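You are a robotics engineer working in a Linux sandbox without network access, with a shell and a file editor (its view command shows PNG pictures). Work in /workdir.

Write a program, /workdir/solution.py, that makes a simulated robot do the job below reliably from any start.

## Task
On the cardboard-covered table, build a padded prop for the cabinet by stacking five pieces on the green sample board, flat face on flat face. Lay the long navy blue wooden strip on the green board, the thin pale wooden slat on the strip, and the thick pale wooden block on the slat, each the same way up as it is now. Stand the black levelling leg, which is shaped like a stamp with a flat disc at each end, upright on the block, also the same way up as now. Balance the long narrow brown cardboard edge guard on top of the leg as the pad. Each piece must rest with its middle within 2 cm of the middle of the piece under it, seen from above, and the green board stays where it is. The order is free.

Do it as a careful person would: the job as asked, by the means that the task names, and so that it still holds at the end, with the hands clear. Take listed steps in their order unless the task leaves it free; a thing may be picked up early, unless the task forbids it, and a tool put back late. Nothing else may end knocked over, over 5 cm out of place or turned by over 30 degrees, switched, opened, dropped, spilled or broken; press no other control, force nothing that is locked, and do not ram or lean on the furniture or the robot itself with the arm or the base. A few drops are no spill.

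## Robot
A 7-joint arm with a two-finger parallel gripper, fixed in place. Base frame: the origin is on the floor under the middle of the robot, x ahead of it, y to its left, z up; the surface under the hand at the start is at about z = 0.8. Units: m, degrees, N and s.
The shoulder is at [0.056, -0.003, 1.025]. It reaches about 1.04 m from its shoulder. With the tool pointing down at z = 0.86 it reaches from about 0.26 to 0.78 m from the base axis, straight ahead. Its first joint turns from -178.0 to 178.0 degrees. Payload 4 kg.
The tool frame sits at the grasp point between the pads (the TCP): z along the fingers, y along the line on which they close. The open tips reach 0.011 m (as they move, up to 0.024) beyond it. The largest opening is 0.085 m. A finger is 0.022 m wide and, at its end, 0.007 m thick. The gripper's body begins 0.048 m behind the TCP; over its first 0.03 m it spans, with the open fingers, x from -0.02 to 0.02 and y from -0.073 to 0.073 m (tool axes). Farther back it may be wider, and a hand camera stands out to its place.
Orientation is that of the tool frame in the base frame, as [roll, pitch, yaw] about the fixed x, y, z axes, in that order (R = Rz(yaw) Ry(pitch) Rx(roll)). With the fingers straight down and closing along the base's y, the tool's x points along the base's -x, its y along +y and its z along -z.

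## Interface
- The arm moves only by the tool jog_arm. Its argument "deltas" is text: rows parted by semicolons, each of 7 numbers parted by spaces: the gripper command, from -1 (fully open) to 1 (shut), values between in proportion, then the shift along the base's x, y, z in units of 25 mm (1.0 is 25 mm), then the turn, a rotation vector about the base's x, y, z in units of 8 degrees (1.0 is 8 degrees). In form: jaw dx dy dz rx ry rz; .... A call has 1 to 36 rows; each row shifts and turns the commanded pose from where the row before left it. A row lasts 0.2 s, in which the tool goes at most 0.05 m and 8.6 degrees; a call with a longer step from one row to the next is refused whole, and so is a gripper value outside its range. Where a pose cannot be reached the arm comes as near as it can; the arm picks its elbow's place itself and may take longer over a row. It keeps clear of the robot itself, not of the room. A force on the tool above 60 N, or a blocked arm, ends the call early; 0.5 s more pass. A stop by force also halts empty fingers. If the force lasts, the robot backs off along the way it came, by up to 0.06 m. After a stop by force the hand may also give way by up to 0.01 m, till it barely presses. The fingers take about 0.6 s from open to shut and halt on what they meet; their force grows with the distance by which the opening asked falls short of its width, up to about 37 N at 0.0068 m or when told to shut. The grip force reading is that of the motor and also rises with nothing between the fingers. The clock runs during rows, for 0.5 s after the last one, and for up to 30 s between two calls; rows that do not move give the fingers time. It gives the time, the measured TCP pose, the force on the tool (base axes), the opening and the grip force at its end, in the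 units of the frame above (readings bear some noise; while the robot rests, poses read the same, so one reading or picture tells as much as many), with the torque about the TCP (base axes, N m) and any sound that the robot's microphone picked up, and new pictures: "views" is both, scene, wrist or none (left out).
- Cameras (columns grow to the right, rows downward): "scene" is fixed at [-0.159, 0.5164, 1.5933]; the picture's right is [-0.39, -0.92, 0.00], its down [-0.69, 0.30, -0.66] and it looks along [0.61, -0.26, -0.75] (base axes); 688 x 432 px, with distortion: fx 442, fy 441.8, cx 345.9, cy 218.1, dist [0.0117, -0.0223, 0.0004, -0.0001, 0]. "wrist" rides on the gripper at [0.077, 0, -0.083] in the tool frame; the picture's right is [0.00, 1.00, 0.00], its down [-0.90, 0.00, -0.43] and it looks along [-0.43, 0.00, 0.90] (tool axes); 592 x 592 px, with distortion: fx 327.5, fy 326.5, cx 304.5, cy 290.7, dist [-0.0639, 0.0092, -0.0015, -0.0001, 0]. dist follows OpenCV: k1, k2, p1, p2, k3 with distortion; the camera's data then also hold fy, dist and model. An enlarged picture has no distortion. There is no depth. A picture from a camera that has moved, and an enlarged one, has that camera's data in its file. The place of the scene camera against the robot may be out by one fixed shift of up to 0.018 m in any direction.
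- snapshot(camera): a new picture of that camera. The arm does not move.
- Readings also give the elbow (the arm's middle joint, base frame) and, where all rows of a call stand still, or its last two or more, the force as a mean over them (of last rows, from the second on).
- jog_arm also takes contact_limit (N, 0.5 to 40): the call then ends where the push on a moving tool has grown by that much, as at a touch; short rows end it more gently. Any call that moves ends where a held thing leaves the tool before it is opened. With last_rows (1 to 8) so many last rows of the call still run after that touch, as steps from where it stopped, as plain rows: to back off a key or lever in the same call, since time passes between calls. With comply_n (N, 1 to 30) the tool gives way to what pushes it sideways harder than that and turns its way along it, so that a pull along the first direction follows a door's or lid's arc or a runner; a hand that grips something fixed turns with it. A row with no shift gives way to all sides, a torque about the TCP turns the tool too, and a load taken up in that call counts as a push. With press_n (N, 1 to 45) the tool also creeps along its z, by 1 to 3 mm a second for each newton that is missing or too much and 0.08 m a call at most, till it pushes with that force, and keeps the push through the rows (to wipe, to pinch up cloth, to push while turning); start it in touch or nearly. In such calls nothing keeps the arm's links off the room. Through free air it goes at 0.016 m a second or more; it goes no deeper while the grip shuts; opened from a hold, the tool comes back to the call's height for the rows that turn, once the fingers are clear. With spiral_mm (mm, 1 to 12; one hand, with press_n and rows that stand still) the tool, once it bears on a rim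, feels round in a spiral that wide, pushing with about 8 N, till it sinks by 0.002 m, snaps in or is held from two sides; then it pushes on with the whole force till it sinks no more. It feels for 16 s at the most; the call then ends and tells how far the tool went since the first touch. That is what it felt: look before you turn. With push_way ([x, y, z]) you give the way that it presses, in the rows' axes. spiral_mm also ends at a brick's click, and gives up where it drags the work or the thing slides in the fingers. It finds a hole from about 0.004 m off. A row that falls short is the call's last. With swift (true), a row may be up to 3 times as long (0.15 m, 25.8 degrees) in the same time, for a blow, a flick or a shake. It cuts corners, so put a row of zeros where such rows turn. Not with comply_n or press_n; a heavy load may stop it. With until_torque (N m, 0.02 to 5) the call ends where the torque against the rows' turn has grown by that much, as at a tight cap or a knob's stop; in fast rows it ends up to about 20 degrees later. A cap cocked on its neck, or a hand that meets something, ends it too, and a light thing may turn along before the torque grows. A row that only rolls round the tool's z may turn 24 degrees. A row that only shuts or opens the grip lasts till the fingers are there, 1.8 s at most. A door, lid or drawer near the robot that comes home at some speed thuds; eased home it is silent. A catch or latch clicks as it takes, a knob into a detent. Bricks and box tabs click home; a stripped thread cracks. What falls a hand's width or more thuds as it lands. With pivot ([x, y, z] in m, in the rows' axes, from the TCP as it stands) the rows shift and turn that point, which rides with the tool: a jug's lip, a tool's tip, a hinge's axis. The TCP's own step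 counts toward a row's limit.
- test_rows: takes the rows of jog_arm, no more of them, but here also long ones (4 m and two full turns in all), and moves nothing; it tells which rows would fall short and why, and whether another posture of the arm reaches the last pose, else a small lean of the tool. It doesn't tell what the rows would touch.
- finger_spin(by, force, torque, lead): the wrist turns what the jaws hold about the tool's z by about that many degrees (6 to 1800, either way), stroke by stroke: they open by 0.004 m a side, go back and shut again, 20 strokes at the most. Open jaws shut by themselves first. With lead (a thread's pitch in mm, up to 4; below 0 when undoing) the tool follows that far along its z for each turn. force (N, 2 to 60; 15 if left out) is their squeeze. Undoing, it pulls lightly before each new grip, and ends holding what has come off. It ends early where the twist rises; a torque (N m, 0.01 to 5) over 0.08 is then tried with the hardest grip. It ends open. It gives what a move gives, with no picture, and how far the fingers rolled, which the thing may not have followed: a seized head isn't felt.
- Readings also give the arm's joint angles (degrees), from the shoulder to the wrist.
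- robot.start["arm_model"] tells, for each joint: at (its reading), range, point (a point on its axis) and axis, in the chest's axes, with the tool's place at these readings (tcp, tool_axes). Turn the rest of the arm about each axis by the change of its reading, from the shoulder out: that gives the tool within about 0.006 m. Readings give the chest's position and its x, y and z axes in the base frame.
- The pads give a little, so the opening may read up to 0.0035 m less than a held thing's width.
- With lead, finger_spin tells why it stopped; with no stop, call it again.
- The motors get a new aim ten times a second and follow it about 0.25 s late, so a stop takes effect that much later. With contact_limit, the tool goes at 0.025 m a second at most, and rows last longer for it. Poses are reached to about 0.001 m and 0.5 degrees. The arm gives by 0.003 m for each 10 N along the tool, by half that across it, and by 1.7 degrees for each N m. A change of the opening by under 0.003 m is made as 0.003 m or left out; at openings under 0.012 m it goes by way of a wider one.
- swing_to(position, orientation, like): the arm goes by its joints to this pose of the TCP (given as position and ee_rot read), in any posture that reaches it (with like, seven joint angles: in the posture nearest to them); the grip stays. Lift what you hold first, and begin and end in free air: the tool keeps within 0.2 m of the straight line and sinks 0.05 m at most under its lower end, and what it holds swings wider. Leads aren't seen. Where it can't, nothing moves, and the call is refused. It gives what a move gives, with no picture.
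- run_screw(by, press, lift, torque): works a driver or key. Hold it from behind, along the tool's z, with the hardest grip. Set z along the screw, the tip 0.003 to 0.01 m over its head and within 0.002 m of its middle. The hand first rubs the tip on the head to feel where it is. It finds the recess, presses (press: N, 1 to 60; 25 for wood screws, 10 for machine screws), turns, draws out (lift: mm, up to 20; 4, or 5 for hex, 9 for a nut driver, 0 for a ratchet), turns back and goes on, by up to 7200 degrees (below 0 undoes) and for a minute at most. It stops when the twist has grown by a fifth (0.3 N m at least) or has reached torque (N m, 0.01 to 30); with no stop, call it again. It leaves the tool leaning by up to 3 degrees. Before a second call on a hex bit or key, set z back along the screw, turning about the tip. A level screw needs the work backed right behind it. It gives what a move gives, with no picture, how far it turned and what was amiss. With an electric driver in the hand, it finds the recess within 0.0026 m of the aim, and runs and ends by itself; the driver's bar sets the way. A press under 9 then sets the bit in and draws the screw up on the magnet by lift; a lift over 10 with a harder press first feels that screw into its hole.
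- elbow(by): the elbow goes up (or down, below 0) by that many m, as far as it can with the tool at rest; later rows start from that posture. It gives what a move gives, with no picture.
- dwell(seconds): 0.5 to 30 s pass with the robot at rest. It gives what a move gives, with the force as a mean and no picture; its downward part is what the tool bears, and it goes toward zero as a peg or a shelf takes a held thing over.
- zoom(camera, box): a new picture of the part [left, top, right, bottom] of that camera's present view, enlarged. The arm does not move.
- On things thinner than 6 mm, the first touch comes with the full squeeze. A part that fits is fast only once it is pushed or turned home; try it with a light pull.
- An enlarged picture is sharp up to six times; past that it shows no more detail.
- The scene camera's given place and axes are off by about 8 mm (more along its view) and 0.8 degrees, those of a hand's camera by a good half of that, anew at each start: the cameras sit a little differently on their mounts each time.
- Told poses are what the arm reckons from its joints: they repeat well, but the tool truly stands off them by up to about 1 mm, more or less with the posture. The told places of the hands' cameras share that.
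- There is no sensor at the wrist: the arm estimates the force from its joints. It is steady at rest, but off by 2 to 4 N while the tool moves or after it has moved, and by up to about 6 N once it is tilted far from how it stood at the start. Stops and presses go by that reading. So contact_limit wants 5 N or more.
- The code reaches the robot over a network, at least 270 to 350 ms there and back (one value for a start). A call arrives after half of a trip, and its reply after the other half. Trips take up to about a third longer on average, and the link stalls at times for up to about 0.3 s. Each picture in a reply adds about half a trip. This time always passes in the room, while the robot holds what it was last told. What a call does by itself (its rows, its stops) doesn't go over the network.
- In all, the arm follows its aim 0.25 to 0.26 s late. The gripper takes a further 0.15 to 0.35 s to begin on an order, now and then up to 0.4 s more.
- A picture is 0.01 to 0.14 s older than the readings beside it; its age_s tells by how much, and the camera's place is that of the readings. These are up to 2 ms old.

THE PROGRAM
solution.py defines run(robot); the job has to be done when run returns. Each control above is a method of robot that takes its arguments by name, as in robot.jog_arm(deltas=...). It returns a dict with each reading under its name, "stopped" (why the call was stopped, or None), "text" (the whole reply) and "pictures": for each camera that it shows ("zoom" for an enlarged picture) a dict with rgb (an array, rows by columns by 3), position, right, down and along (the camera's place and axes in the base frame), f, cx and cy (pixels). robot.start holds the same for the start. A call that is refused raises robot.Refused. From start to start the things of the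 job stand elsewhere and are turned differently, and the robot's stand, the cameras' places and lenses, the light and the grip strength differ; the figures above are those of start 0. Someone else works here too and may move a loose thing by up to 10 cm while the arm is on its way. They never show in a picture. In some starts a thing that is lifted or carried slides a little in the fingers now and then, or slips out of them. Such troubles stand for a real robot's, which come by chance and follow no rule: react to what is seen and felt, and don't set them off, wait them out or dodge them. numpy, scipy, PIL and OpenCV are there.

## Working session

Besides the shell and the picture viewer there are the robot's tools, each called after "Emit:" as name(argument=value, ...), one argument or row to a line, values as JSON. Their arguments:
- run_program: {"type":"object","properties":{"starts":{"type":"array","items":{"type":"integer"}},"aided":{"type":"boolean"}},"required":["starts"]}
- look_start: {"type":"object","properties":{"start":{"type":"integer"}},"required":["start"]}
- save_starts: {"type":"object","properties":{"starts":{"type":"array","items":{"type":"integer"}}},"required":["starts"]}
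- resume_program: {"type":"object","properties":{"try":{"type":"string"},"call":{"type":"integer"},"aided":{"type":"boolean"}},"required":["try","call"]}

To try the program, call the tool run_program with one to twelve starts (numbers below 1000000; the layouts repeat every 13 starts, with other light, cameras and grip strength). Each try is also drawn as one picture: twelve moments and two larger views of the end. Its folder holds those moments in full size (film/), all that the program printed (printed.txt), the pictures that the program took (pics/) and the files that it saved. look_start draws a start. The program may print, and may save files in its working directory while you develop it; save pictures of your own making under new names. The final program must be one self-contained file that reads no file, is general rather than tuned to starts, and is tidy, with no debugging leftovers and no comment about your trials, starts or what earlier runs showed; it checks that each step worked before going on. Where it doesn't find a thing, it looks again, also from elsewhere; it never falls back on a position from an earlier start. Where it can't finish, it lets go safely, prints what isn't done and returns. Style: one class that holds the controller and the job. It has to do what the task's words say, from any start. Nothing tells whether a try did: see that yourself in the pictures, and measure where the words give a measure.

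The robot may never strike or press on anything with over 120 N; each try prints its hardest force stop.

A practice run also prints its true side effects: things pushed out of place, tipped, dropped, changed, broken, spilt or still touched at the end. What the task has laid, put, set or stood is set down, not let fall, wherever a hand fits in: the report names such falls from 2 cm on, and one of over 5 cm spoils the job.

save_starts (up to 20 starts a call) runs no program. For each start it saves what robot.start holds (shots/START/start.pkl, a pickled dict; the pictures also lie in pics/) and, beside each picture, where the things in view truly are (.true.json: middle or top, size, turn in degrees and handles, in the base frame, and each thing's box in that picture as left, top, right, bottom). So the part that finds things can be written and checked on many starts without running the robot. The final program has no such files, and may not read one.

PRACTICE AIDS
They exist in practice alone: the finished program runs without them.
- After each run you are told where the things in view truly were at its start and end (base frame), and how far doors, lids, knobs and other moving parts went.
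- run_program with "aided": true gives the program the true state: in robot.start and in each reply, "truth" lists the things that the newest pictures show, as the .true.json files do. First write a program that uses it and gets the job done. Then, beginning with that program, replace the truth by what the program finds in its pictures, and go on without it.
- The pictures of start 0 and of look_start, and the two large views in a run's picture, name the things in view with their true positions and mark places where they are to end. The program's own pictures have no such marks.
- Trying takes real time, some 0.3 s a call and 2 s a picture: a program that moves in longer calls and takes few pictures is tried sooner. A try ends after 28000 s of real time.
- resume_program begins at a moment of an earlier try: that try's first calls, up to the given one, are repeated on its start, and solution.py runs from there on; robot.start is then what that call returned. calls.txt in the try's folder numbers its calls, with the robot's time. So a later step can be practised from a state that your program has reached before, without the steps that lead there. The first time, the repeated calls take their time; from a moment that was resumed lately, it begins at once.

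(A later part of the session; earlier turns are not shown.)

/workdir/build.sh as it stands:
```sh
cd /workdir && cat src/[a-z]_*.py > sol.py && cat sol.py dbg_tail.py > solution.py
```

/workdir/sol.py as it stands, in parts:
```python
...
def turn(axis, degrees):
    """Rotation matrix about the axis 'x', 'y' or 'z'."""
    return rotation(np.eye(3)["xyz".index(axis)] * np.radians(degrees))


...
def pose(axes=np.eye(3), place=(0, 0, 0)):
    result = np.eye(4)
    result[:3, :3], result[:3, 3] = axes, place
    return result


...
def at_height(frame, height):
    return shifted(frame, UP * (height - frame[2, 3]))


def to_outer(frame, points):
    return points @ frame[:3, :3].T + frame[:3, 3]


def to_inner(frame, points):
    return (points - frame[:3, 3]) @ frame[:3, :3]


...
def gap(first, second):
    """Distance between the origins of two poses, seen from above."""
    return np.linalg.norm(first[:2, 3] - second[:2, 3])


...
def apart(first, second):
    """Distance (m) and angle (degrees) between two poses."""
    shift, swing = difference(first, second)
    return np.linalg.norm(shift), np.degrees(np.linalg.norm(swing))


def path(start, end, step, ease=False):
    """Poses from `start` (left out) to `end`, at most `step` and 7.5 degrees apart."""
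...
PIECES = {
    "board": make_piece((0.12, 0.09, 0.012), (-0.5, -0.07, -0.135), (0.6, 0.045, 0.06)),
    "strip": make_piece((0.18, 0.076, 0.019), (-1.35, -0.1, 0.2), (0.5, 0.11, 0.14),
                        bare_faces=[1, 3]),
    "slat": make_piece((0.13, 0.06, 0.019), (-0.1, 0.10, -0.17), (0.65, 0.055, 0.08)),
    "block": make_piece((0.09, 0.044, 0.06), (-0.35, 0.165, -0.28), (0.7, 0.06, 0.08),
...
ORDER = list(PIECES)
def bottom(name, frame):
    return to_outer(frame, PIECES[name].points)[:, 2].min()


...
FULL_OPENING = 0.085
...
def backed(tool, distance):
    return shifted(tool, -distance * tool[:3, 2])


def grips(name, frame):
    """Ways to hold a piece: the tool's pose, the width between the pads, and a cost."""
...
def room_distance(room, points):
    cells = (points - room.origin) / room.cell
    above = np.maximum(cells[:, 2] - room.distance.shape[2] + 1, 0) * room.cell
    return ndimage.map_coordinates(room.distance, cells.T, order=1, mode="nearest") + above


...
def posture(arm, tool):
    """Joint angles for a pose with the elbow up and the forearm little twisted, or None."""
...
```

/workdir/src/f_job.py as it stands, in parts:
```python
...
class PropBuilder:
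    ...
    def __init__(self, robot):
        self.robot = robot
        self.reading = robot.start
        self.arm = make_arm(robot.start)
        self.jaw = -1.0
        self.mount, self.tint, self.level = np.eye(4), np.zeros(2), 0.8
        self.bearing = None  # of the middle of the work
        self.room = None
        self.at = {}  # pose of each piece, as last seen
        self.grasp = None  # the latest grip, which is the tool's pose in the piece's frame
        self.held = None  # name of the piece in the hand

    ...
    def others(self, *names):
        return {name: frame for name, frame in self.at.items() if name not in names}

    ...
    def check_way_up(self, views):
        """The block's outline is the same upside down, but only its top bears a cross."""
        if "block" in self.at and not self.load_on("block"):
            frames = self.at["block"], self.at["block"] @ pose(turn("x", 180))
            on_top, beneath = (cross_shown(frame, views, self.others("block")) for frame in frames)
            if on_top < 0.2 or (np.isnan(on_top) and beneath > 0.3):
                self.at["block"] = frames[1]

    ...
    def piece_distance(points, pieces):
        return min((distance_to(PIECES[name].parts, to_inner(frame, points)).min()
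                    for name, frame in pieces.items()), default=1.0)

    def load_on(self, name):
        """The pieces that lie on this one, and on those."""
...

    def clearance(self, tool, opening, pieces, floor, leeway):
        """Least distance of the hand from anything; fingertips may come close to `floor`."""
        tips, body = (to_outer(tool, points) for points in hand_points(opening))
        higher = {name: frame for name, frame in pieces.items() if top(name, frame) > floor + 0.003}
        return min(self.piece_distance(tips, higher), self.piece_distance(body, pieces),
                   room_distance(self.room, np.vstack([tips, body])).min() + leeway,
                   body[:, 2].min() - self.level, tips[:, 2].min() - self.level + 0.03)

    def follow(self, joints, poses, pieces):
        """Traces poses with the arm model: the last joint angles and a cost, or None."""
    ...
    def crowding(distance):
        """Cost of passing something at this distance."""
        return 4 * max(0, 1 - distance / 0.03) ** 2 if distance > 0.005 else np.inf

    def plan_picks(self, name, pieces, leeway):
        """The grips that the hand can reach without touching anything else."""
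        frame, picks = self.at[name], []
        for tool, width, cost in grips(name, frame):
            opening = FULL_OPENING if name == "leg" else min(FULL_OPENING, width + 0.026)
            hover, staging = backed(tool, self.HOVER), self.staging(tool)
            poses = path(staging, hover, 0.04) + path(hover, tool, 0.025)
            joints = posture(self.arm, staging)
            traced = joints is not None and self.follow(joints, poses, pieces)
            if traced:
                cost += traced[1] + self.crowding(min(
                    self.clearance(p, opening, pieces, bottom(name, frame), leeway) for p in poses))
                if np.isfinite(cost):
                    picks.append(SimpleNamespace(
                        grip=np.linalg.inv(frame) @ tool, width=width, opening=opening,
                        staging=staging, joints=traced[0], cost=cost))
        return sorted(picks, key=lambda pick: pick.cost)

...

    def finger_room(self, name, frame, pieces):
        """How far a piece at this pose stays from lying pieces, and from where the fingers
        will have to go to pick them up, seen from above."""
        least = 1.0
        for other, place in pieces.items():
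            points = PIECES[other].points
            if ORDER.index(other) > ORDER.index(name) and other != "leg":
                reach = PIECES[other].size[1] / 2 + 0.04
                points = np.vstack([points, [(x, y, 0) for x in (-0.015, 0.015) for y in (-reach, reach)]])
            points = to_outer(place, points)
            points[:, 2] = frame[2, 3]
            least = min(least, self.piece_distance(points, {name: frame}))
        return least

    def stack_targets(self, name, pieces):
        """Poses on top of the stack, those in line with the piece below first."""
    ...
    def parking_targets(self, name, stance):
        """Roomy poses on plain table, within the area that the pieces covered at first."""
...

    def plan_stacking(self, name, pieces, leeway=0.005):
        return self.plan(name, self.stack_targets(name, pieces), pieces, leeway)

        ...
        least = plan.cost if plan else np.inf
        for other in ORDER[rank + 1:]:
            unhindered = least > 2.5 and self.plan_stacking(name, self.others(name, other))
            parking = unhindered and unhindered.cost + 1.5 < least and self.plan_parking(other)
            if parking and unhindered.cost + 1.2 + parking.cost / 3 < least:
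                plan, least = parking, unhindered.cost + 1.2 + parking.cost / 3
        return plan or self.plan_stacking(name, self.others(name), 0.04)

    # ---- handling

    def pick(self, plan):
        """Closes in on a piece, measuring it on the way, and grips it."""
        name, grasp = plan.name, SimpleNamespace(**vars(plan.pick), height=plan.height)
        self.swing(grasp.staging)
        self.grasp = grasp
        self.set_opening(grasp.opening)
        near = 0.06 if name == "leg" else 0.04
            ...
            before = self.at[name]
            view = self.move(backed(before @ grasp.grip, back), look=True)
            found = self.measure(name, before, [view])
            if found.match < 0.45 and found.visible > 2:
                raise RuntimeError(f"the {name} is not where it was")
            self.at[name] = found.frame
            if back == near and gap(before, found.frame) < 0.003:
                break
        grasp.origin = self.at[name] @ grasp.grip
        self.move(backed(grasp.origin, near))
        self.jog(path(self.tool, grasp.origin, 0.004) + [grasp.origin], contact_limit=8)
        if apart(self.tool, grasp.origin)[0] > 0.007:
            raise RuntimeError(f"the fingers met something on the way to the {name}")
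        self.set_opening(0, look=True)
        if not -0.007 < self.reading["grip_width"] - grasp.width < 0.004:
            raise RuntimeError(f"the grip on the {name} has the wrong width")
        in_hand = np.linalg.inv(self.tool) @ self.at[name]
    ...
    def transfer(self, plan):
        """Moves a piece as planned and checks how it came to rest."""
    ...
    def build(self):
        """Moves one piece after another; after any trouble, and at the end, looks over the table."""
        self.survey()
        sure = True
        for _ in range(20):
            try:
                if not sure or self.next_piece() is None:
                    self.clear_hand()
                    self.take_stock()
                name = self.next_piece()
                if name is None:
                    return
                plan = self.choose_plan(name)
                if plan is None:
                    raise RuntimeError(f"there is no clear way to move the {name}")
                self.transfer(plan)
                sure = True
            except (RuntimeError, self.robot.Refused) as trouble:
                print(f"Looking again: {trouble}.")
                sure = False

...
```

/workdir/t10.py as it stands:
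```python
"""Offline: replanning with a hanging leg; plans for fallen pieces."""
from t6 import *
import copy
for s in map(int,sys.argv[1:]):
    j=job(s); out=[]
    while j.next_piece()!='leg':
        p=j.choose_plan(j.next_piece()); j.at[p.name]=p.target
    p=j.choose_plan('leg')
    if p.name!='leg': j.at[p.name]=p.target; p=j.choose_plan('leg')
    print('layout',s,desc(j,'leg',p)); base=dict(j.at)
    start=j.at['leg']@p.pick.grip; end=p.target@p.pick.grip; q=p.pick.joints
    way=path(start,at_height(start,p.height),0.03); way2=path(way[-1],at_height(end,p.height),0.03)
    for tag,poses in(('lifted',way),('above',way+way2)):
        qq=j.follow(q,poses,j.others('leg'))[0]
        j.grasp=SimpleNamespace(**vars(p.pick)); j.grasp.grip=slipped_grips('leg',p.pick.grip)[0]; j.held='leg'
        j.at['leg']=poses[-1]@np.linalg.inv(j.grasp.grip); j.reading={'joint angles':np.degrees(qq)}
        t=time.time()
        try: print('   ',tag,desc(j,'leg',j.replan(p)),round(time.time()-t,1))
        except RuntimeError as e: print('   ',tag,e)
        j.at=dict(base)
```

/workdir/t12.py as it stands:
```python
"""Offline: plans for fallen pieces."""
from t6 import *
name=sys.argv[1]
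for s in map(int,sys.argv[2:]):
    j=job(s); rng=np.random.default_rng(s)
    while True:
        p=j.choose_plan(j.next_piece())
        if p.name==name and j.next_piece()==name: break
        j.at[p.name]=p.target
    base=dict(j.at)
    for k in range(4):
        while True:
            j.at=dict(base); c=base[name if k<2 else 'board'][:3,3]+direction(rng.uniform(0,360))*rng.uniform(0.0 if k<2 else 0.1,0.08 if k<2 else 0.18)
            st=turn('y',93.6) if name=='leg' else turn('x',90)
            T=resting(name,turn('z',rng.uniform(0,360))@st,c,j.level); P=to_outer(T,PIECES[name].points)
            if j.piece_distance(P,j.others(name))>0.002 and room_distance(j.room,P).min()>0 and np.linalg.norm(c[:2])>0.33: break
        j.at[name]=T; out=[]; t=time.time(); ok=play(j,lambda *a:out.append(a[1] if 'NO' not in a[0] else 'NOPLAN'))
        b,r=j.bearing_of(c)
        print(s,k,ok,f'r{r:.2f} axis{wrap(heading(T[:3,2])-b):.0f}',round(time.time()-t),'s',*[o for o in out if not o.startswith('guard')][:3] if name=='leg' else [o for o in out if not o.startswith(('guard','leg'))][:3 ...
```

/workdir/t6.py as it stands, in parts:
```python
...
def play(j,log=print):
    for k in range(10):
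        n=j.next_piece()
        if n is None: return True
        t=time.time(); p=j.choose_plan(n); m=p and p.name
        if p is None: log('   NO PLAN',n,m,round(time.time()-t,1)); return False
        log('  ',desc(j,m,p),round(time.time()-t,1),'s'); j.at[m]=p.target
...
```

```bash
cd /workdir && python3 - <<'EOF'
J='src/f_job.py'
s=open(J).read()
def sub(old,new):
    global s
    assert s.count(old)==1,(s.count(old),old); s=s.replace(old,new)
def section(a,b,new):
    global s
    i=s.index(a); j=s.index(b,i) if b else len(s); s=s[:i]+new+s[j:]
sub('''        self.room = None
''','''        self.room = None
        self.leeway = 0.0  # how far a plan may reach into the room's map, which errs on the large side
''')
sub('self.at["block"] @ pose(turn("x", 180))','self.at["block"] @ pose(turn("y", 180))')
sub('def clearance(self, tool, opening, pieces, floor, leeway):','def clearance(self, tool, opening, pieces, floor):')
sub('.min() + leeway,','.min() + self.leeway,')
section('    def plan_picks(','    def finger_room','''    def plan_picks(self, name, frame, pieces):
        """The best grips that the hand can reach without touching anything else."""
        picks, floor = [], bottom(name, frame)
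        for tool, width, cost in grips(name, frame):
            opening = FULL_OPENING if tool[2, 2] > -0.6 else min(FULL_OPENING, width + 0.026)
            hover, staging = backed(tool, self.HOVER), self.staging(tool)
            poses = path(staging, hover, 0.04) + path(hover, tool, 0.025)
            joints = posture(self.arm, staging)
            traced = joints is not None and self.follow(joints, poses, pieces)
            if traced:
                cost += traced[1] + self.crowding(
                    min(self.clearance(p, opening, pieces, floor) for p in poses))
                if np.isfinite(cost):
                    picks.append(SimpleNamespace(
                        tool=tool, grip=np.linalg.inv(frame) @ tool, width=width, opening=opening,
                        staging=staging, joints=traced[0], cost=cost))
        return sorted(picks, key=lambda pick: pick.cost)[:10]

    def plan_carry(self, name, pick, target, pieces):
        """The lowest clear way from a grip to a target: the TCP's height and a cost, or None."""
        start, end = pick.tool, target @ pick.grip
        load = to_inner(pick.grip, PIECES[name].points)
        floor = max(to_outer(tool, load)[:, 2].min() for tool in (start, end))
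        for lift in (0.03, 0.05, 0.075, 0.1, 0.135, 0.18, 0.24):
            height = max(start[2, 3], end[2, 3]) + lift
            lifted, above = at_height(start, height), at_height(end, height)
            across = path(lifted, above, 0.03)
            points = np.vstack([to_outer(p, load) for p in across])
            if min(self.piece_distance(points, pieces), points[:, 2].min() - self.level,
                   room_distance(self.room, points).min() + self.leeway + 0.012) < 0.022:
                continue
            poses = path(start, lifted, 0.03) + across + path(above, end, 0.03)
            if min(self.clearance(p, pick.width, pieces, floor) for p in poses) < 0.005:
                continue
            poses += path(end, backed(end, self.HOVER), 0.03)
            traced = self.follow(pick.joints, poses, pieces)
            return traced and (height, traced[1] + 5 * lift)
        return None

    def plan(self, name, picks, targets, pieces):
        """The best grip, target and way between them, among these other pieces, or None."""
        options = []
        for pick, (target, cost) in product(picks, targets):
            end = target @ pick.grip
            wrist = np.linalg.norm(backed(end, 0.31)[:3, 3] - self.arm.pivots[1])
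            if 0.27 < wrist < 0.72 and end[2, 2] < 0.2 and abs(end[2, 1]) < 0.3:
                cost += pick.cost + apart(pick.tool, end)[1] / 230 + 20 * max(0, 0.36 - wrist)
                options.append((cost, pick, target))
        best = SimpleNamespace(cost=np.inf)
        for cost, pick, target in sorted(options, key=lambda option: option[0])[:120]:
            if cost + 0.3 > best.cost:
                break
            cost += self.crowding(min(
                self.clearance(backed(target @ pick.grip, back), pick.opening, pieces,
                               bottom(name, target)) for back in (0, 0.05, self.HOVER)))
            carry = cost < best.cost and self.plan_carry(name, pick, target, pieces)
            if carry and cost + carry[1] < best.cost:
                best = SimpleNamespace(name=name, pick=pick, target=target, targets=targets,
                                       height=carry[0], cost=cost + carry[1])
        return best if np.isfinite(best.cost) else None

    def replan(self, plan):
        """A new plan for the held piece, as it now sits in the fingers."""
        pick = SimpleNamespace(**vars(self.grasp))
        pick.tool, pick.joints = self.tool, np.radians(self.reading["joint angles"])
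        plan = self.plan(self.held, [pick], plan.targets, self.others(self.held))
        if plan is None:
            raise RuntimeError(f"the {self.held} has shifted too far in the fingers")
        return plan

''')
section('    def plan_stacking(','    # ---- handling','''    def plan_stacking(self, name, frame, pieces):
        return self.plan(name, self.plan_picks(name, frame, pieces),
                         self.stack_targets(name, pieces), pieces)

    def plan_parking(self, name):
        """A way to put a piece aside. One that has fallen over goes, if it can, into a pose
        from which the next move can stack it."""
        frame, pieces = self.at[name], self.others(name)
        picks = self.plan_picks(name, frame, pieces)
        if frame[2, 2] > 0.7:
            return self.plan(name, picks, self.parking_targets(name, np.eye(3)), pieces)
        fallback = None
        for stance in PIECES[name].stances:
            for target in self.parking_targets(name, stance):
                plan = gap(target[0], frame) > 0.03 and self.plan(name, picks, [target], pieces)
                if plan and self.plan_stacking(name, plan.target, pieces):
                    return plan
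                fallback = fallback or plan
        return fallback

    def plan_step(self, name):
        """The next move that brings a piece nearer its place, if need be by clearing the way."""
        rank, frame = ORDER.index(name), self.at[name]
        load = set(self.load_on(ORDER[rank - 1]) + self.load_on(name)) - {name}
        if load:
            return self.plan_parking(max(load, key=lambda other: self.at[other][2, 3]))
        plan = self.plan_stacking(name, frame, self.others(name))
        if not plan and frame[2, 2] < 0.7:
            plan = self.plan_parking(name)
        least = plan.cost if plan else np.inf
        for other in ORDER[rank + 1:]:
            unhindered = least > 2.5 and self.plan_stacking(name, frame, self.others(name, other))
            parking = unhindered and unhindered.cost + 1.5 < least and self.plan_parking(other)
            if parking and unhindered.cost + 1.2 + parking.cost / 3 < least:
                plan, least = parking, unhindered.cost + 1.2 + parking.cost / 3
        return plan

    def choose_plan(self, name):
        """Plans the next move, with as much room around other things as can be had."""
        for leeway in (0.005, 0.02, 0.04):
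            self.leeway = leeway
            plan = self.plan_step(name)
            if plan:
                return plan
        raise RuntimeError(f"there is no clear way to move the {name}")

''')
sub('''                plan = self.choose_plan(name)
                if plan is None:
                    raise RuntimeError(f"there is no clear way to move the {name}")
                self.transfer(plan)
''','''                self.transfer(self.choose_plan(name))
''')
s=s.replace('grasp.origin','grasp.tool')
sub('''        grasp.tool = self.at[name] @ grasp.grip
''','''        grasp.tool = self.at[name] @ grasp.grip
''')
open(J,'w').write(s)
s=open('t6.py').read()
sub("t=time.time(); p=j.choose_plan(n); m=p and p.name","t=time.time()\n        try: p=j.choose_plan(n)\n        except RuntimeError: p=None\n        m=p and p.name")
open('t6.py','w').write(s)
s=open('t10.py').read()
sub("j.reading={'joint angles':np.degrees(qq)}","j.reading={'joint angles':np.degrees(qq),'position':poses[-1][:3,3],'ee_rot':Rotation.from_matrix(poses[-1][:3,:3]).as_euler('xyz',True)}")
open('t10.py','w').write(s)
EOF
sh build.sh; (timeout 560 python3 t12.py leg 0 1 2 3 4 5 6 > /tmp/o1.txt 2>&1 & timeout 560 python3 t12.py block 0 1 2 3 4 > /tmp/o2.txt 2>&1; wait); cut -c1-190 /tmp/o1.txt /tmp/o2.txt | awk '{ if ($3!="True") print; else print $1,$2,$3,$6,$7, NF}' | paste -sd'|' | fold -w 3000
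```

```text
0 0 True 4 s 27|0 1 True 1 s 17|0 2 True 1 s 17|0 3 False r0.42 axis-34 3 s NOPLAN|1 0 True 4 s 27|1 1 False r0.85 axis50 2 s NOPLAN|1 2 False r0.50 axis-66 3 s NOPLAN|1 3 True 1 s 17|2 0 True 3 s 27|2 1 True 3 s 27|2 2 True 2 s 17|2 3 True 1 s 17|3 0 True 6 s 27|3 1 False r0.79 axis99 2 s NOPLAN|3 2 True 1 s 17|3 3 True 1 s 17|4 0 False r0.73 axis-90 3 s NOPLAN|4 1 True 2 s 17|4 2 True 0 s 17|4 3 True 0 s 17|5 0 True 1 s 17|5 1 False r0.79 axis91 3 s NOPLAN|5 2 True 1 s 17|5 3 True 1 s 17|6 0 True 2 s 27|6 1 True 1 s 17|6 2 True 2 s 27|6 3 True 1 s 17|0 0 True 5 s 27|0 1 True 5 s 27|0 2 False r0.42 axis-124 5 s NOPLAN|0 3 True 5 s 27|1 0 True 5 s 27|1 1 True 5 s 27|1 2 False r0.39 axis82 3 s NOPLAN|1 3 False r0.54 axis68 4 s NOPLAN|2 0 True 5 s 27|2 1 True 5 s 27|2 2 True 5 s 27|2 3 True 6 s 27|3 0 True 4 s 27|3 1 True 5 s 27|3 2 True 4 s 27|3 3 True 4 s 27|4 0 True 5 s 27|4 1 True 5 s 27|4 2 True 7 s 27|4 3 True 5 s 27
```

Emit:
run_program(
  starts=[5,14,15,16,17,18,19,20,21,22,23,24],
  aided=true,
)

```text
start 5: the program ran to its end; ended at 294 s after 99 calls; force stops 0; side effects: none; picture: runs/011_start5/film.png
truly, at the start (base frame, m): filler offcut middle [0.629, 0.335, 0.809], turned -45.0 degrees; sage finish sample middle [0.326, 0.302, 0.806], turned 25.0 degrees; face frame rail middle [0.23, 0.492, 0.809], turned 45.0 degrees; corner block middle [0.527, 0.123, 0.83], turned -45.0 degrees; levelling leg middle [0.593, 0.574, 0.855], turned 151.0 degrees; cardboard edge guard middle [0.435, 0.47, 0.813], turned -77.0 degrees
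truly, at the end (base frame, m): filler offcut middle [0.327, 0.303, 0.821], turned -65.0 degrees; sage finish sample middle [0.326, 0.302, 0.806], turned 25.0 degrees; face frame rail middle [0.328, 0.303, 0.84], turned 25.0 degrees; corner block middle [0.328, 0.301, 0.88], turned -65.0 degrees; levelling leg middle [0.327, 0.302, 0.961], turned 90.0 degrees; cardboard edge guard middle [0.328, 0.304, 1.025], turned -81.0 degrees
truly, parts that move: compact drill direction switch slides from 0 (shut) to 8 (open) mm: 0 at the start, 0 to 0 on the way, 0 at the end; impact driver direction switch slides from 0 (shut) to 8 (open) mm: 0 at the start, 0 to 0 on the way, 0 at the end; impact driver trigger slides from 0 (shut) to 8 (open) mm: -0 at the start, -0 to -0 on the way, -0 at the end
72 Looking again: the arm was stopped: stopped in row 5: the arm was blocked (arm near the robot's body); the commanded pose is now the measured one.
96 The prop is built.
calls 97 real 945 gaps [2, 1, 2, 1, 2]

start 14: the program ran to its end; ended at 260 s after 92 calls; force stops 0; side effects: none; picture: runs/011_start14/film.png
truly, at the start (base frame, m): filler offcut middle [0.63, 0.299, 0.809], turned -45.0 degrees; sage finish sample middle [0.344, 0.287, 0.806], turned -154.0 degrees; face frame rail middle [0.23, 0.492, 0.809], turned 45.0 degrees; corner block middle [0.57, 0.181, 0.83], turned -45.0 degrees; levelling leg middle [0.53, 0.666, 0.855], turned -33.0 degrees; cardboard edge guard middle [0.435, 0.47, 0.813], turned -77.0 degrees
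truly, at the end (base frame, m): filler offcut middle [0.343, 0.287, 0.821], turned -64.0 degrees; sage finish sample middle [0.344, 0.287, 0.806], turned -154.0 degrees; face frame rail middle [0.343, 0.288, 0.84], turned 27.0 degrees; corner block middle [0.343, 0.287, 0.88], turned -63.0 degrees; levelling leg middle [0.343, 0.288, 0.961], turned -18.0 degrees; cardboard edge guard middle [0.343, 0.29, 1.025], turned -79.0 degrees; compact drill direction switch middle [0.528, -0.216, 0.951], slid to 0.0 (shut 0.0, open 0.008); compact drill middle [0.498, -0.252, 0.93], turned -135.0 degrees; compact drill trigger middle [0.513, -0.236, 0.94], slid to -0.0 (shut 0.0, open 0.008)
truly, parts that move: compact drill direction switch slides from 0 (shut) to 8 (open) mm: 0 at the start, 0 to 0 on the way, 0 at the end; compact drill trigger slides from 0 (shut) to 8 (open) mm: -0 at the start, -0 to -0 on the way, -0 at the end; impact driver direction switch slides from 0 (shut) to 8 (open) mm: 0 at the start, 0 to 0 on the way, 0 at the end; impact driver trigger slides from 0 (shut) to 8 (open) mm: -0 at the start, -0 to -0 on the way, -0 at the end; near hanging rail screw slides from 0 (shut) to 8 (open) mm: 0 at the start, 0 to 0 on the way, 0 at the end
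53 Looking again: the leg is not where it was.
91 The prop is built.
calls 92 real 814 gaps [1, 1, 1, 1, 2]

start 15: the program ran to its end; ended at 279 s after 97 calls; force stops 0; side effects: none; picture: runs/011_start15/film.png
truly, at the start (base frame, m): filler offcut middle [0.633, 0.258, 0.809], turned -45.0 degrees; sage finish sample middle [0.472, 0.086, 0.806], turned -38.0 degrees; face frame rail middle [0.23, 0.421, 0.809], turned 45.0 degrees; corner block middle [0.613, 0.155, 0.83], turned -45.0 degrees; levelling leg middle [0.604, 0.499, 0.855], turned 137.0 degrees; cardboard edge guard middle [0.435, 0.4, 0.813], turned -77.0 degrees; compact drill direction switch middle [0.528, -0.287, 0.951], slid to 0.0 (shut 0.0, open 0.008); compact drill middle [0.498, -0.322, 0.93], turned -135.0 degrees; compact drill trigger middle [0.513, -0.307, 0.94], slid to -0.0 (shut 0.0, open 0.008); impact driver trigger middle [0.75, -0.014, 0.832], slid to -0.0 (shut 0.0, open 0.008); impact driver direction switch middle [0.754, -0.04, 0.835], slid to 0.0 (shut 0.0, open 0.008)
truly, at the end (base frame, m): filler offcut middle [0.472, 0.085, 0.821], turned -128.0 degrees; sage finish sample middle [0.472, 0.086, 0.806], turned -38.0 degrees; face frame rail middle [0.473, 0.086, 0.84], turned -38.0 degrees; corner block middle [0.473, 0.085, 0.88], turned -128.0 degrees; levelling leg middle [0.473, 0.085, 0.961], turned 38.0 degrees; cardboard edge guard middle [0.472, 0.085, 1.025], turned -84.0 degrees; compact drill direction switch middle [0.528, -0.287, 0.951], slid to 0.0 (shut 0.0, open 0.008); compact drill middle [0.498, -0.322, 0.93], turned -135.0 degrees; compact drill trigger middle [0.513, -0.307, 0.94], slid to -0.0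 (shut 0.0, open 0.008); battery pack middle [0.53, -0.29, 0.822], turned -135.0 degrees
truly, parts that move: compact drill direction switch slides from 0 (shut) to 8 (open) mm: 0 at the start, 0 to 0 on the way, 0 at the end; compact drill trigger slides from 0 (shut) to 8 (open) mm: -0 at the start, -0 to -0 on the way, -0 at the end; impact driver trigger slides from 0 (shut) to 8 (open) mm: -0 at the start, -0 to -0 on the way, -0 at the end; impact driver direction switch slides from 0 (shut) to 8 (open) mm: 0 at the start, 0 to 0 on the way, 0 at the end; near hanging rail screw slides from 0 (shut) to 8 (open) mm: 0 at the start, 0 to 0 on the way, 0 at the end
park block
96 The prop is built.
calls 97 real 934 gaps [1, 1, 2, 0, 2]

start 16: the program ran to its end; ended at 271 s after 95 calls; force stops 0; side effects: none; picture: runs/011_start16/film.png
truly, at the start (base frame, m): filler offcut middle [0.574, 0.362, 0.809], turned -45.0 degrees; sage finish sample middle [0.436, 0.254, 0.806], turned 127.0 degrees; face frame rail middle [0.194, 0.527, 0.809], turned 45.0 degrees; corner block middle [0.537, 0.184, 0.83], turned -45.0 degrees; levelling leg middle [0.496, 0.662, 0.855], turned 155.0 degrees; cardboard edge guard middle [0.399, 0.506, 0.813], turned -77.0 degrees
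truly, at the end (base frame, m): filler offcut middle [0.438, 0.255, 0.821], turned 37.0 degrees; sage finish sample middle [0.436, 0.254, 0.806], turned 127.0 degrees; face frame rail middle [0.438, 0.255, 0.84], turned 127.0 degrees; corner block middle [0.438, 0.255, 0.88], turned -143.0 degrees; levelling leg middle [0.438, 0.255, 0.961], turned 72.0 degrees; cardboard edge guard middle [0.438, 0.256, 1.025], turned -83.0 degrees; compact drill direction switch middle [0.492, -0.181, 0.951], slid to 0.0 (shut 0.0, open 0.008); compact drill middle [0.463, -0.216, 0.93], turned -135.0 degrees; compact drill trigger middle [0.478, -0.201, 0.94], slid to -0.0 (shut 0.0, open 0.008); battery pack middle [0.495, -0.184, 0.822], turned -135.0 degrees
truly, parts that move: compact drill direction switch slides from 0 (shut) to 8 (open) mm: 0 at the start, 0 to 0 on the way, 0 at the end; impact driver direction switch slides from 0 (shut) to 8 (open) mm: 0 at the start, 0 to 0 on the way, 0 at the end; impact driver trigger slides from 0 (shut) to 8 (open) mm: -0 at the start, -0 to -0 on the way, -0 at the end; compact drill trigger slides from 0 (shut) to 8 (open) mm: -0 at the start, -0 to -0 on the way, -0 at the end
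park block
95 The prop is built.
calls 96 real 906 gaps [2, 1, 0, 1, 1]

start 17: the program ran to its end; ended at 242 s after 80 calls; force stops 0; side effects: none; picture: runs/011_start17/film.png
truly, at the start (base frame, m): filler offcut middle [0.614, 0.272, 0.809], turned -45.0 degrees; sage finish sample middle [0.34, 0.213, 0.806], turned 128.0 degrees; face frame rail middle [0.194, 0.456, 0.809], turned 45.0 degrees; corner block middle [0.496, 0.261, 0.83], turned -45.0 degrees; levelling leg middle [0.588, 0.514, 0.855], turned 42.0 degrees; cardboard edge guard middle [0.4, 0.435, 0.813], turned -77.0 degrees; compact drill direction switch middle [0.492, -0.252, 0.951], slid to 0.0 (shut 0.0, open 0.008); compact drill middle [0.462, -0.287, 0.93], turned -135.0 degrees; compact drill trigger middle [0.478, -0.272, 0.94], slid to -0.0 (shut 0.0, open 0.008)
truly, at the end (base frame, m): filler offcut middle [0.341, 0.213, 0.821], turned 38.0 degrees; sage finish sample middle [0.34, 0.213, 0.806], turned 128.0 degrees; face frame rail middle [0.341, 0.213, 0.84], turned 128.0 degrees; corner block middle [0.341, 0.213, 0.88], turned -142.0 degrees; levelling leg middle [0.338, 0.213, 0.961], turned -40.0 degrees; cardboard edge guard middle [0.34, 0.214, 1.025], turned -82.0 degrees; compact drill direction switch middle [0.492, -0.252, 0.951], slid to 0.0 (shut 0.0, open 0.008); compact drill middle [0.462, -0.287, 0.93], turned -135.0 degrees; compact drill trigger middle [0.478, -0.272, 0.94], slid to -0.0 (shut 0.0, open 0.008)
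truly, parts that move: compact drill direction switch slides from 0 (shut) to 8 (open) mm: 0 at the start, 0 to 0 on the way, 0 at the end; compact drill trigger slides from 0 (shut) to 8 (open) mm: -0 at the start, -0 to -0 on the way, -0 at the end; near hanging rail screw slides from 0 (shut) to 8 (open) mm: 0 at the start, 0 to 0 on the way, 0 at the end; impact driver trigger slides from 0 (shut) to 8 (open) mm: -0 at the start, -0 to -0 on the way, -0 at the end; impact driver direction switch slides from 0 (shut) to 8 (open) mm: 0 at the start, 0 to 0 on the way, 0 at the end
80 The prop is built.
calls 81 real 781 gaps [1, 1, 1, 2, 2]

start 18: the program ran to its end; ended at 246 s after 85 calls; force stops 0; side effects: none; picture: runs/011_start18/film.png
truly, at the start (base frame, m): filler offcut middle [0.629, 0.335, 0.809], turned -45.0 degrees; sage finish sample middle [0.326, 0.302, 0.806], turned 25.0 degrees; face frame rail middle [0.23, 0.492, 0.809], turned 45.0 degrees; corner block middle [0.527, 0.123, 0.83], turned -45.0 degrees; levelling leg middle [0.593, 0.574, 0.855], turned 151.0 degrees; cardboard edge guard middle [0.435, 0.47, 0.813], turned -77.0 degrees; small hardware box middle [0.196, 0.688, 0.849], turned -63.0 degrees
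truly, at the end (base frame, m): filler offcut middle [0.327, 0.303, 0.821], turned -65.0 degrees; sage finish sample middle [0.326, 0.302, 0.806], turned 25.0 degrees; face frame rail middle [0.328, 0.303, 0.84], turned 25.0 degrees; corner block middle [0.329, 0.302, 0.88], turned -65.0 degrees; levelling leg middle [0.328, 0.302, 0.961], turned 90.0 degrees; cardboard edge guard middle [0.326, 0.305, 1.025], turned -80.0 degrees
truly, parts that move: impact driver trigger slides from 0 (shut) to 8 (open) mm: -0 at the start, -0 to -0 on the way, -0 at the end; impact driver direction switch slides from 0 (shut) to 8 (open) mm: 0 at the start, 0 to 0 on the way, 0 at the end
84 The prop is built.
calls 85 real 775 gaps [2, 1, 1, 1, 3]

start 19: the program ran to its end; ended at 321 s after 103 calls; force stops 0; side effects: none; picture: runs/011_start19/film.png
truly, at the start (base frame, m): filler offcut middle [0.76, 0.053, 0.809], turned -45.0 degrees; sage finish sample middle [0.571, -0.074, 0.806], turned -60.0 degrees; face frame rail middle [0.336, 0.244, 0.809], turned 45.0 degrees; corner block middle [0.7, -0.004, 0.83], turned -45.0 degrees; levelling leg middle [0.618, 0.4, 0.855], turned 179.0 degrees; cardboard edge guard middle [0.541, 0.223, 0.813], turned -77.0 degrees; small hardware box middle [0.471, 0.491, 0.847], turned -23.0 degrees; small hardware box middle [0.302, 0.441, 0.849], turned -63.0 degrees; near hanging rail screw middle [0.773, 0.521, 1.127], slid to 0.0 (shut 0.0, open 0.008)
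truly, at the end (base frame, m): filler offcut middle [0.571, -0.075, 0.821], turned 31.0 degrees; sage finish sample middle [0.571, -0.074, 0.806], turned -60.0 degrees; face frame rail middle [0.572, -0.075, 0.84], turned 121.0 degrees; corner block middle [0.572, -0.075, 0.88], turned 31.0 degrees; levelling leg middle [0.572, -0.075, 0.961], turned 163.0 degrees; cardboard edge guard middle [0.573, -0.077, 1.025], turned -75.0 degrees
truly, parts that move: near hanging rail screw slides from 0 (shut) to 8 (open) mm: 0 at the start, 0 to 0 on the way, 0 at the end; impact driver trigger slides from 0 (shut) to 8 (open) mm: -0 at the start, -0 to -0 on the way, -0 at the end; impact driver direction switch slides from 0 (shut) to 8 (open) mm: 0 at the start, 0 to 0 on the way, 0 at the end
park block
103 The prop is built.
calls 104 real 1054 gaps [1, 1, 1, 1, 2]

start 20: the program ran to its end; ended at 502 s after 171 calls; force stops 0; side effects: none; picture: runs/011_start20/film.png
truly, at the start (base frame, m): filler offcut middle [0.588, 0.276, 0.809], turned -45.0 degrees; sage finish sample middle [0.312, 0.292, 0.806], turned 132.0 degrees; face frame rail middle [0.194, 0.456, 0.809], turned 45.0 degrees; corner block middle [0.538, 0.172, 0.83], turned -45.0 degrees; levelling leg middle [0.511, 0.593, 0.855], turned -19.0 degrees; cardboard edge guard middle [0.399, 0.435, 0.813], turned -77.0 degrees
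truly, at the end (base frame, m): filler offcut middle [0.312, 0.293, 0.821], turned -93.0 degrees; sage finish sample middle [0.312, 0.292, 0.806], turned 132.0 degrees; face frame rail middle [0.312, 0.293, 0.84], turned -3.0 degrees; corner block middle [0.313, 0.292, 0.88], turned -93.0 degrees; levelling leg middle [0.312, 0.292, 0.961], turned -82.0 degrees; cardboard edge guard middle [0.314, 0.285, 1.025], turned -78.0 degrees
truly, parts that move: compact drill direction switch slides from 0 (shut) to 8 (open) mm: 0 at the start, 0 to 0 on the way, 0 at the end; impact driver trigger slides from 0 (shut) to 8 (open) mm: -0 at the start, -0 to -0 on the way, -0 at the end; impact driver direction switch slides from 0 (shut) to 8 (open) mm: 0 at the start, 0 to 0 on the way, 0 at the end; compact drill trigger slides from 0 (shut) to 8 (open) mm: -0 at the start, -0 to -0 on the way, -0 at the end
77 Looking again: the fingers met something on the way to the guard.
91 replan guard
95 Looking again: there is nothing under the guard.
118 Looking again: there is nothing under the guard.
141 Looking again: there is nothing under the guard.
171 The prop is built.
calls 172 real 1632 gaps [1, 1, 1, 1, 8]

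start 21: the program ran to its end; ended at 244 s after 83 calls; force stops 0; side effects: none; picture: runs/011_start21/film.png
truly, at the start (base frame, m): filler offcut middle [0.619, 0.336, 0.809], turned -45.0 degrees; sage finish sample middle [0.327, 0.296, 0.806], turned -47.0 degrees; face frame rail middle [0.194, 0.527, 0.809], turned 45.0 degrees; corner block middle [0.453, 0.173, 0.83], turned -45.0 degrees; levelling leg middle [0.586, 0.603, 0.855], turned 167.0 degrees; cardboard edge guard middle [0.4, 0.506, 0.813], turned -77.0 degrees
truly, at the end (base frame, m): filler offcut middle [0.328, 0.296, 0.821], turned 42.0 degrees; sage finish sample middle [0.327, 0.296, 0.806], turned -47.0 degrees; face frame rail middle [0.328, 0.296, 0.84], turned 133.0 degrees; corner block middle [0.327, 0.296, 0.88], turned 43.0 degrees; levelling leg middle [0.328, 0.296, 0.961], turned 97.0 degrees; cardboard edge guard middle [0.328, 0.295, 1.025], turned -78.0 degrees; compact drill direction switch middle [0.492, -0.181, 0.951], slid to 0.0 (shut 0.0, open 0.008); compact drill middle [0.462, -0.216, 0.93], turned -135.0 degrees; compact drill trigger middle [0.478, -0.201, 0.94], slid to -0.0 (shut 0.0, open 0.008)
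truly, parts that move: near hanging rail screw slides from 0 (shut) to 8 (open) mm: 0 at the start, 0 to 0 on the way, 0 at the end; compact drill direction switch slides from 0 (shut) to 8 (open) mm: 0 at the start, 0 to 0 on the way, 0 at the end; compact drill trigger slides from 0 (shut) to 8 (open) mm: -0 at the start, -0 to -0 on the way, -0 at the end
82 The prop is built.
calls 83 real 795 gaps [1, 1, 1, 2, 1]

start 22: the program ran to its end; ended at 302 s after 102 calls; force stops 0; side effects: none; picture: runs/011_start22/film.png
truly, at the start (base frame, m): filler offcut middle [0.619, 0.265, 0.809], turned -45.0 degrees; sage finish sample middle [0.359, 0.209, 0.806], turned 96.0 degrees; face frame rail middle [0.194, 0.456, 0.809], turned 45.0 degrees; corner block middle [0.486, 0.135, 0.83], turned -45.0 degrees; levelling leg middle [0.48, 0.616, 0.855], turned -164.0 degrees; cardboard edge guard middle [0.418, 0.393, 0.813], turned -77.0 degrees; small hardware box middle [0.16, 0.653, 0.849], turned -63.0 degrees; small hardware box middle [0.33, 0.703, 0.847], turned -23.0 degrees
truly, at the end (base frame, m): filler offcut middle [0.36, 0.21, 0.821], turned -84.0 degrees; sage finish sample middle [0.359, 0.209, 0.806], turned 96.0 degrees; face frame rail middle [0.362, 0.21, 0.84], turned 6.0 degrees; corner block middle [0.362, 0.209, 0.88], turned -84.0 degrees; levelling leg middle [0.362, 0.209, 0.961], turned 96.0 degrees; cardboard edge guard middle [0.362, 0.21, 1.025], turned -85.0 degrees; compact drill direction switch middle [0.492, -0.252, 0.951], slid to 0.0 (shut 0.0, open 0.008); compact drill middle [0.463, -0.287, 0.93], turned -135.0 degrees
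truly, parts that move: impact driver trigger slides from 0 (shut) to 8 (open) mm: -0 at the start, -0 to -0 on the way, -0 at the end; impact driver direction switch slides from 0 (shut) to 8 (open) mm: 0 at the start, 0 to 0 on the way, 0 at the end; near hanging rail screw slides from 0 (shut) to 8 (open) mm: 0 at the start, 0 to 0 on the way, 0 at the end; compact drill direction switch slides from 0 (shut) to 8 (open) mm: 0 at the start, 0 to 0 on the way, 0 at the end
77 Looking again: the guard is not where it was.
100 The prop is built.
calls 101 real 996 gaps [0, 3, 1, 0, 1]

start 23: the program ran to its end; ended at 269 s after 88 calls; force stops 0; side effects: none; picture: runs/011_start23/film.png
truly, at the start (base frame, m): filler offcut middle [0.604, 0.36, 0.809], turned -45.0 degrees; sage finish sample middle [0.387, 0.258, 0.806], turned 120.0 degrees; face frame rail middle [0.194, 0.527, 0.809], turned 45.0 degrees; corner block middle [0.498, 0.168, 0.83], turned -45.0 degrees; levelling leg middle [0.479, 0.646, 0.855], turned 158.0 degrees; cardboard edge guard middle [0.423, 0.497, 0.813], turned -77.0 degrees; small hardware box middle [0.16, 0.724, 0.849], turned -63.0 degrees
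truly, at the end (base frame, m): filler offcut middle [0.388, 0.258, 0.821], turned 30.0 degrees; sage finish sample middle [0.387, 0.258, 0.806], turned 120.0 degrees; face frame rail middle [0.388, 0.257, 0.84], turned 120.0 degrees; corner block middle [0.388, 0.258, 0.88], turned 30.0 degrees; levelling leg middle [0.388, 0.258, 0.961], turned 85.0 degrees; cardboard edge guard middle [0.387, 0.26, 1.025], turned -75.0 degrees; compact drill direction switch middle [0.492, -0.181, 0.951], slid to 0.0 (shut 0.0, open 0.008); compact drill middle [0.463, -0.216, 0.93], turned -135.0 degrees; compact drill trigger middle [0.478, -0.201, 0.94], slid to -0.0 (shut 0.0, open 0.008)
truly, parts that move: impact driver trigger slides from 0 (shut) to 8 (open) mm: -0 at the start, -0 to -0 on the way, -0 at the end; impact driver direction switch slides from 0 (shut) to 8 (open) mm: 0 at the start, 0 to 0 on the way, 0 at the end; compact drill direction switch slides from 0 (shut) to 8 (open) mm: 0 at the start, 0 to 0 on the way, 0 at the end; near hanging rail screw slides from 0 (shut) to 8 (open) mm: 0 at the start, 0 to 0 on the way, 0 at the end; compact drill trigger slides from 0 (shut) to 8 (open) mm: -0 at the start, -0 to -0 on the way, -0 at the end
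88 The prop is built.
calls 89 real 841 gaps [1, 1, 1, 1, 3]

start 24: the program ran to its end; ended at 267 s after 96 calls; force stops 0; side effects: none; picture: runs/011_start24/film.png
truly, at the start (base frame, m): filler offcut middle [0.654, 0.301, 0.809], turned -45.0 degrees; sage finish sample middle [0.377, 0.269, 0.806], turned -10.0 degrees; face frame rail middle [0.23, 0.492, 0.809], turned 45.0 degrees; corner block middle [0.617, 0.214, 0.83], turned -45.0 degrees; levelling leg middle [0.555, 0.592, 0.855], turned 166.0 degrees; cardboard edge guard middle [0.473, 0.446, 0.813], turned -77.0 degrees; compact drill direction switch middle [0.528, -0.216, 0.951], slid to 0.0 (shut 0.0, open 0.008); compact drill middle [0.498, -0.252, 0.93], turned -135.0 degrees; compact drill trigger middle [0.513, -0.236, 0.94], slid to -0.0 (shut 0.0, open 0.008); impact driver trigger middle [0.749, 0.057, 0.832], slid to -0.0 (shut 0.0, open 0.008); impact driver direction switch middle [0.754, 0.031, 0.835], slid to 0.0 (shut 0.0, open 0.008); impact driver middle [0.746, 0.08, 0.832], turned 125.0 degrees; battery pack middle [0.53, -0.219, 0.822], turned -135.0 degrees
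truly, at the end (base frame, m): filler offcut middle [0.378, 0.268, 0.821], turned -100.0 degrees; sage finish sample middle [0.377, 0.269, 0.806], turned -10.0 degrees; face frame rail middle [0.379, 0.268, 0.84], turned -11.0 degrees; corner block middle [0.379, 0.267, 0.88], turned -101.0 degrees; levelling leg middle [0.378, 0.269, 0.961], turned 90.0 degrees; cardboard edge guard middle [0.378, 0.27, 1.025], turned -71.0 degrees; compact drill direction switch middle [0.528, -0.216, 0.951], slid to 0.0 (shut 0.0, open 0.008); compact drill middle [0.498, -0.252, 0.93], turned -135.0 degrees; compact drill trigger middle [0.513, -0.236, 0.94], slid to -0.0 (shut 0.0, open 0.008)
truly, parts that move: compact drill direction switch slides from 0 (shut) to 8 (open) mm: 0 at the start, 0 to 0 on the way, 0 at the end; compact drill trigger slides from 0 (shut) to 8 (open) mm: -0 at the start, -0 to -0 on the way, -0 at the end; impact driver trigger slides from 0 (shut) to 8 (open) mm: -0 at the start, -0 to -0 on the way, -0 at the end; impact driver direction switch slides from 0 (shut) to 8 (open) mm: 0 at the start, 0 to 0 on the way, 0 at the end; near hanging rail screw slides from 0 (shut) to 8 (open) mm: 0 at the start, 0 to 0 on the way, 0 at the end
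park block
96 The prop is built.
calls 97 real 907 gaps [1, 0, 0, 1, 1]
```

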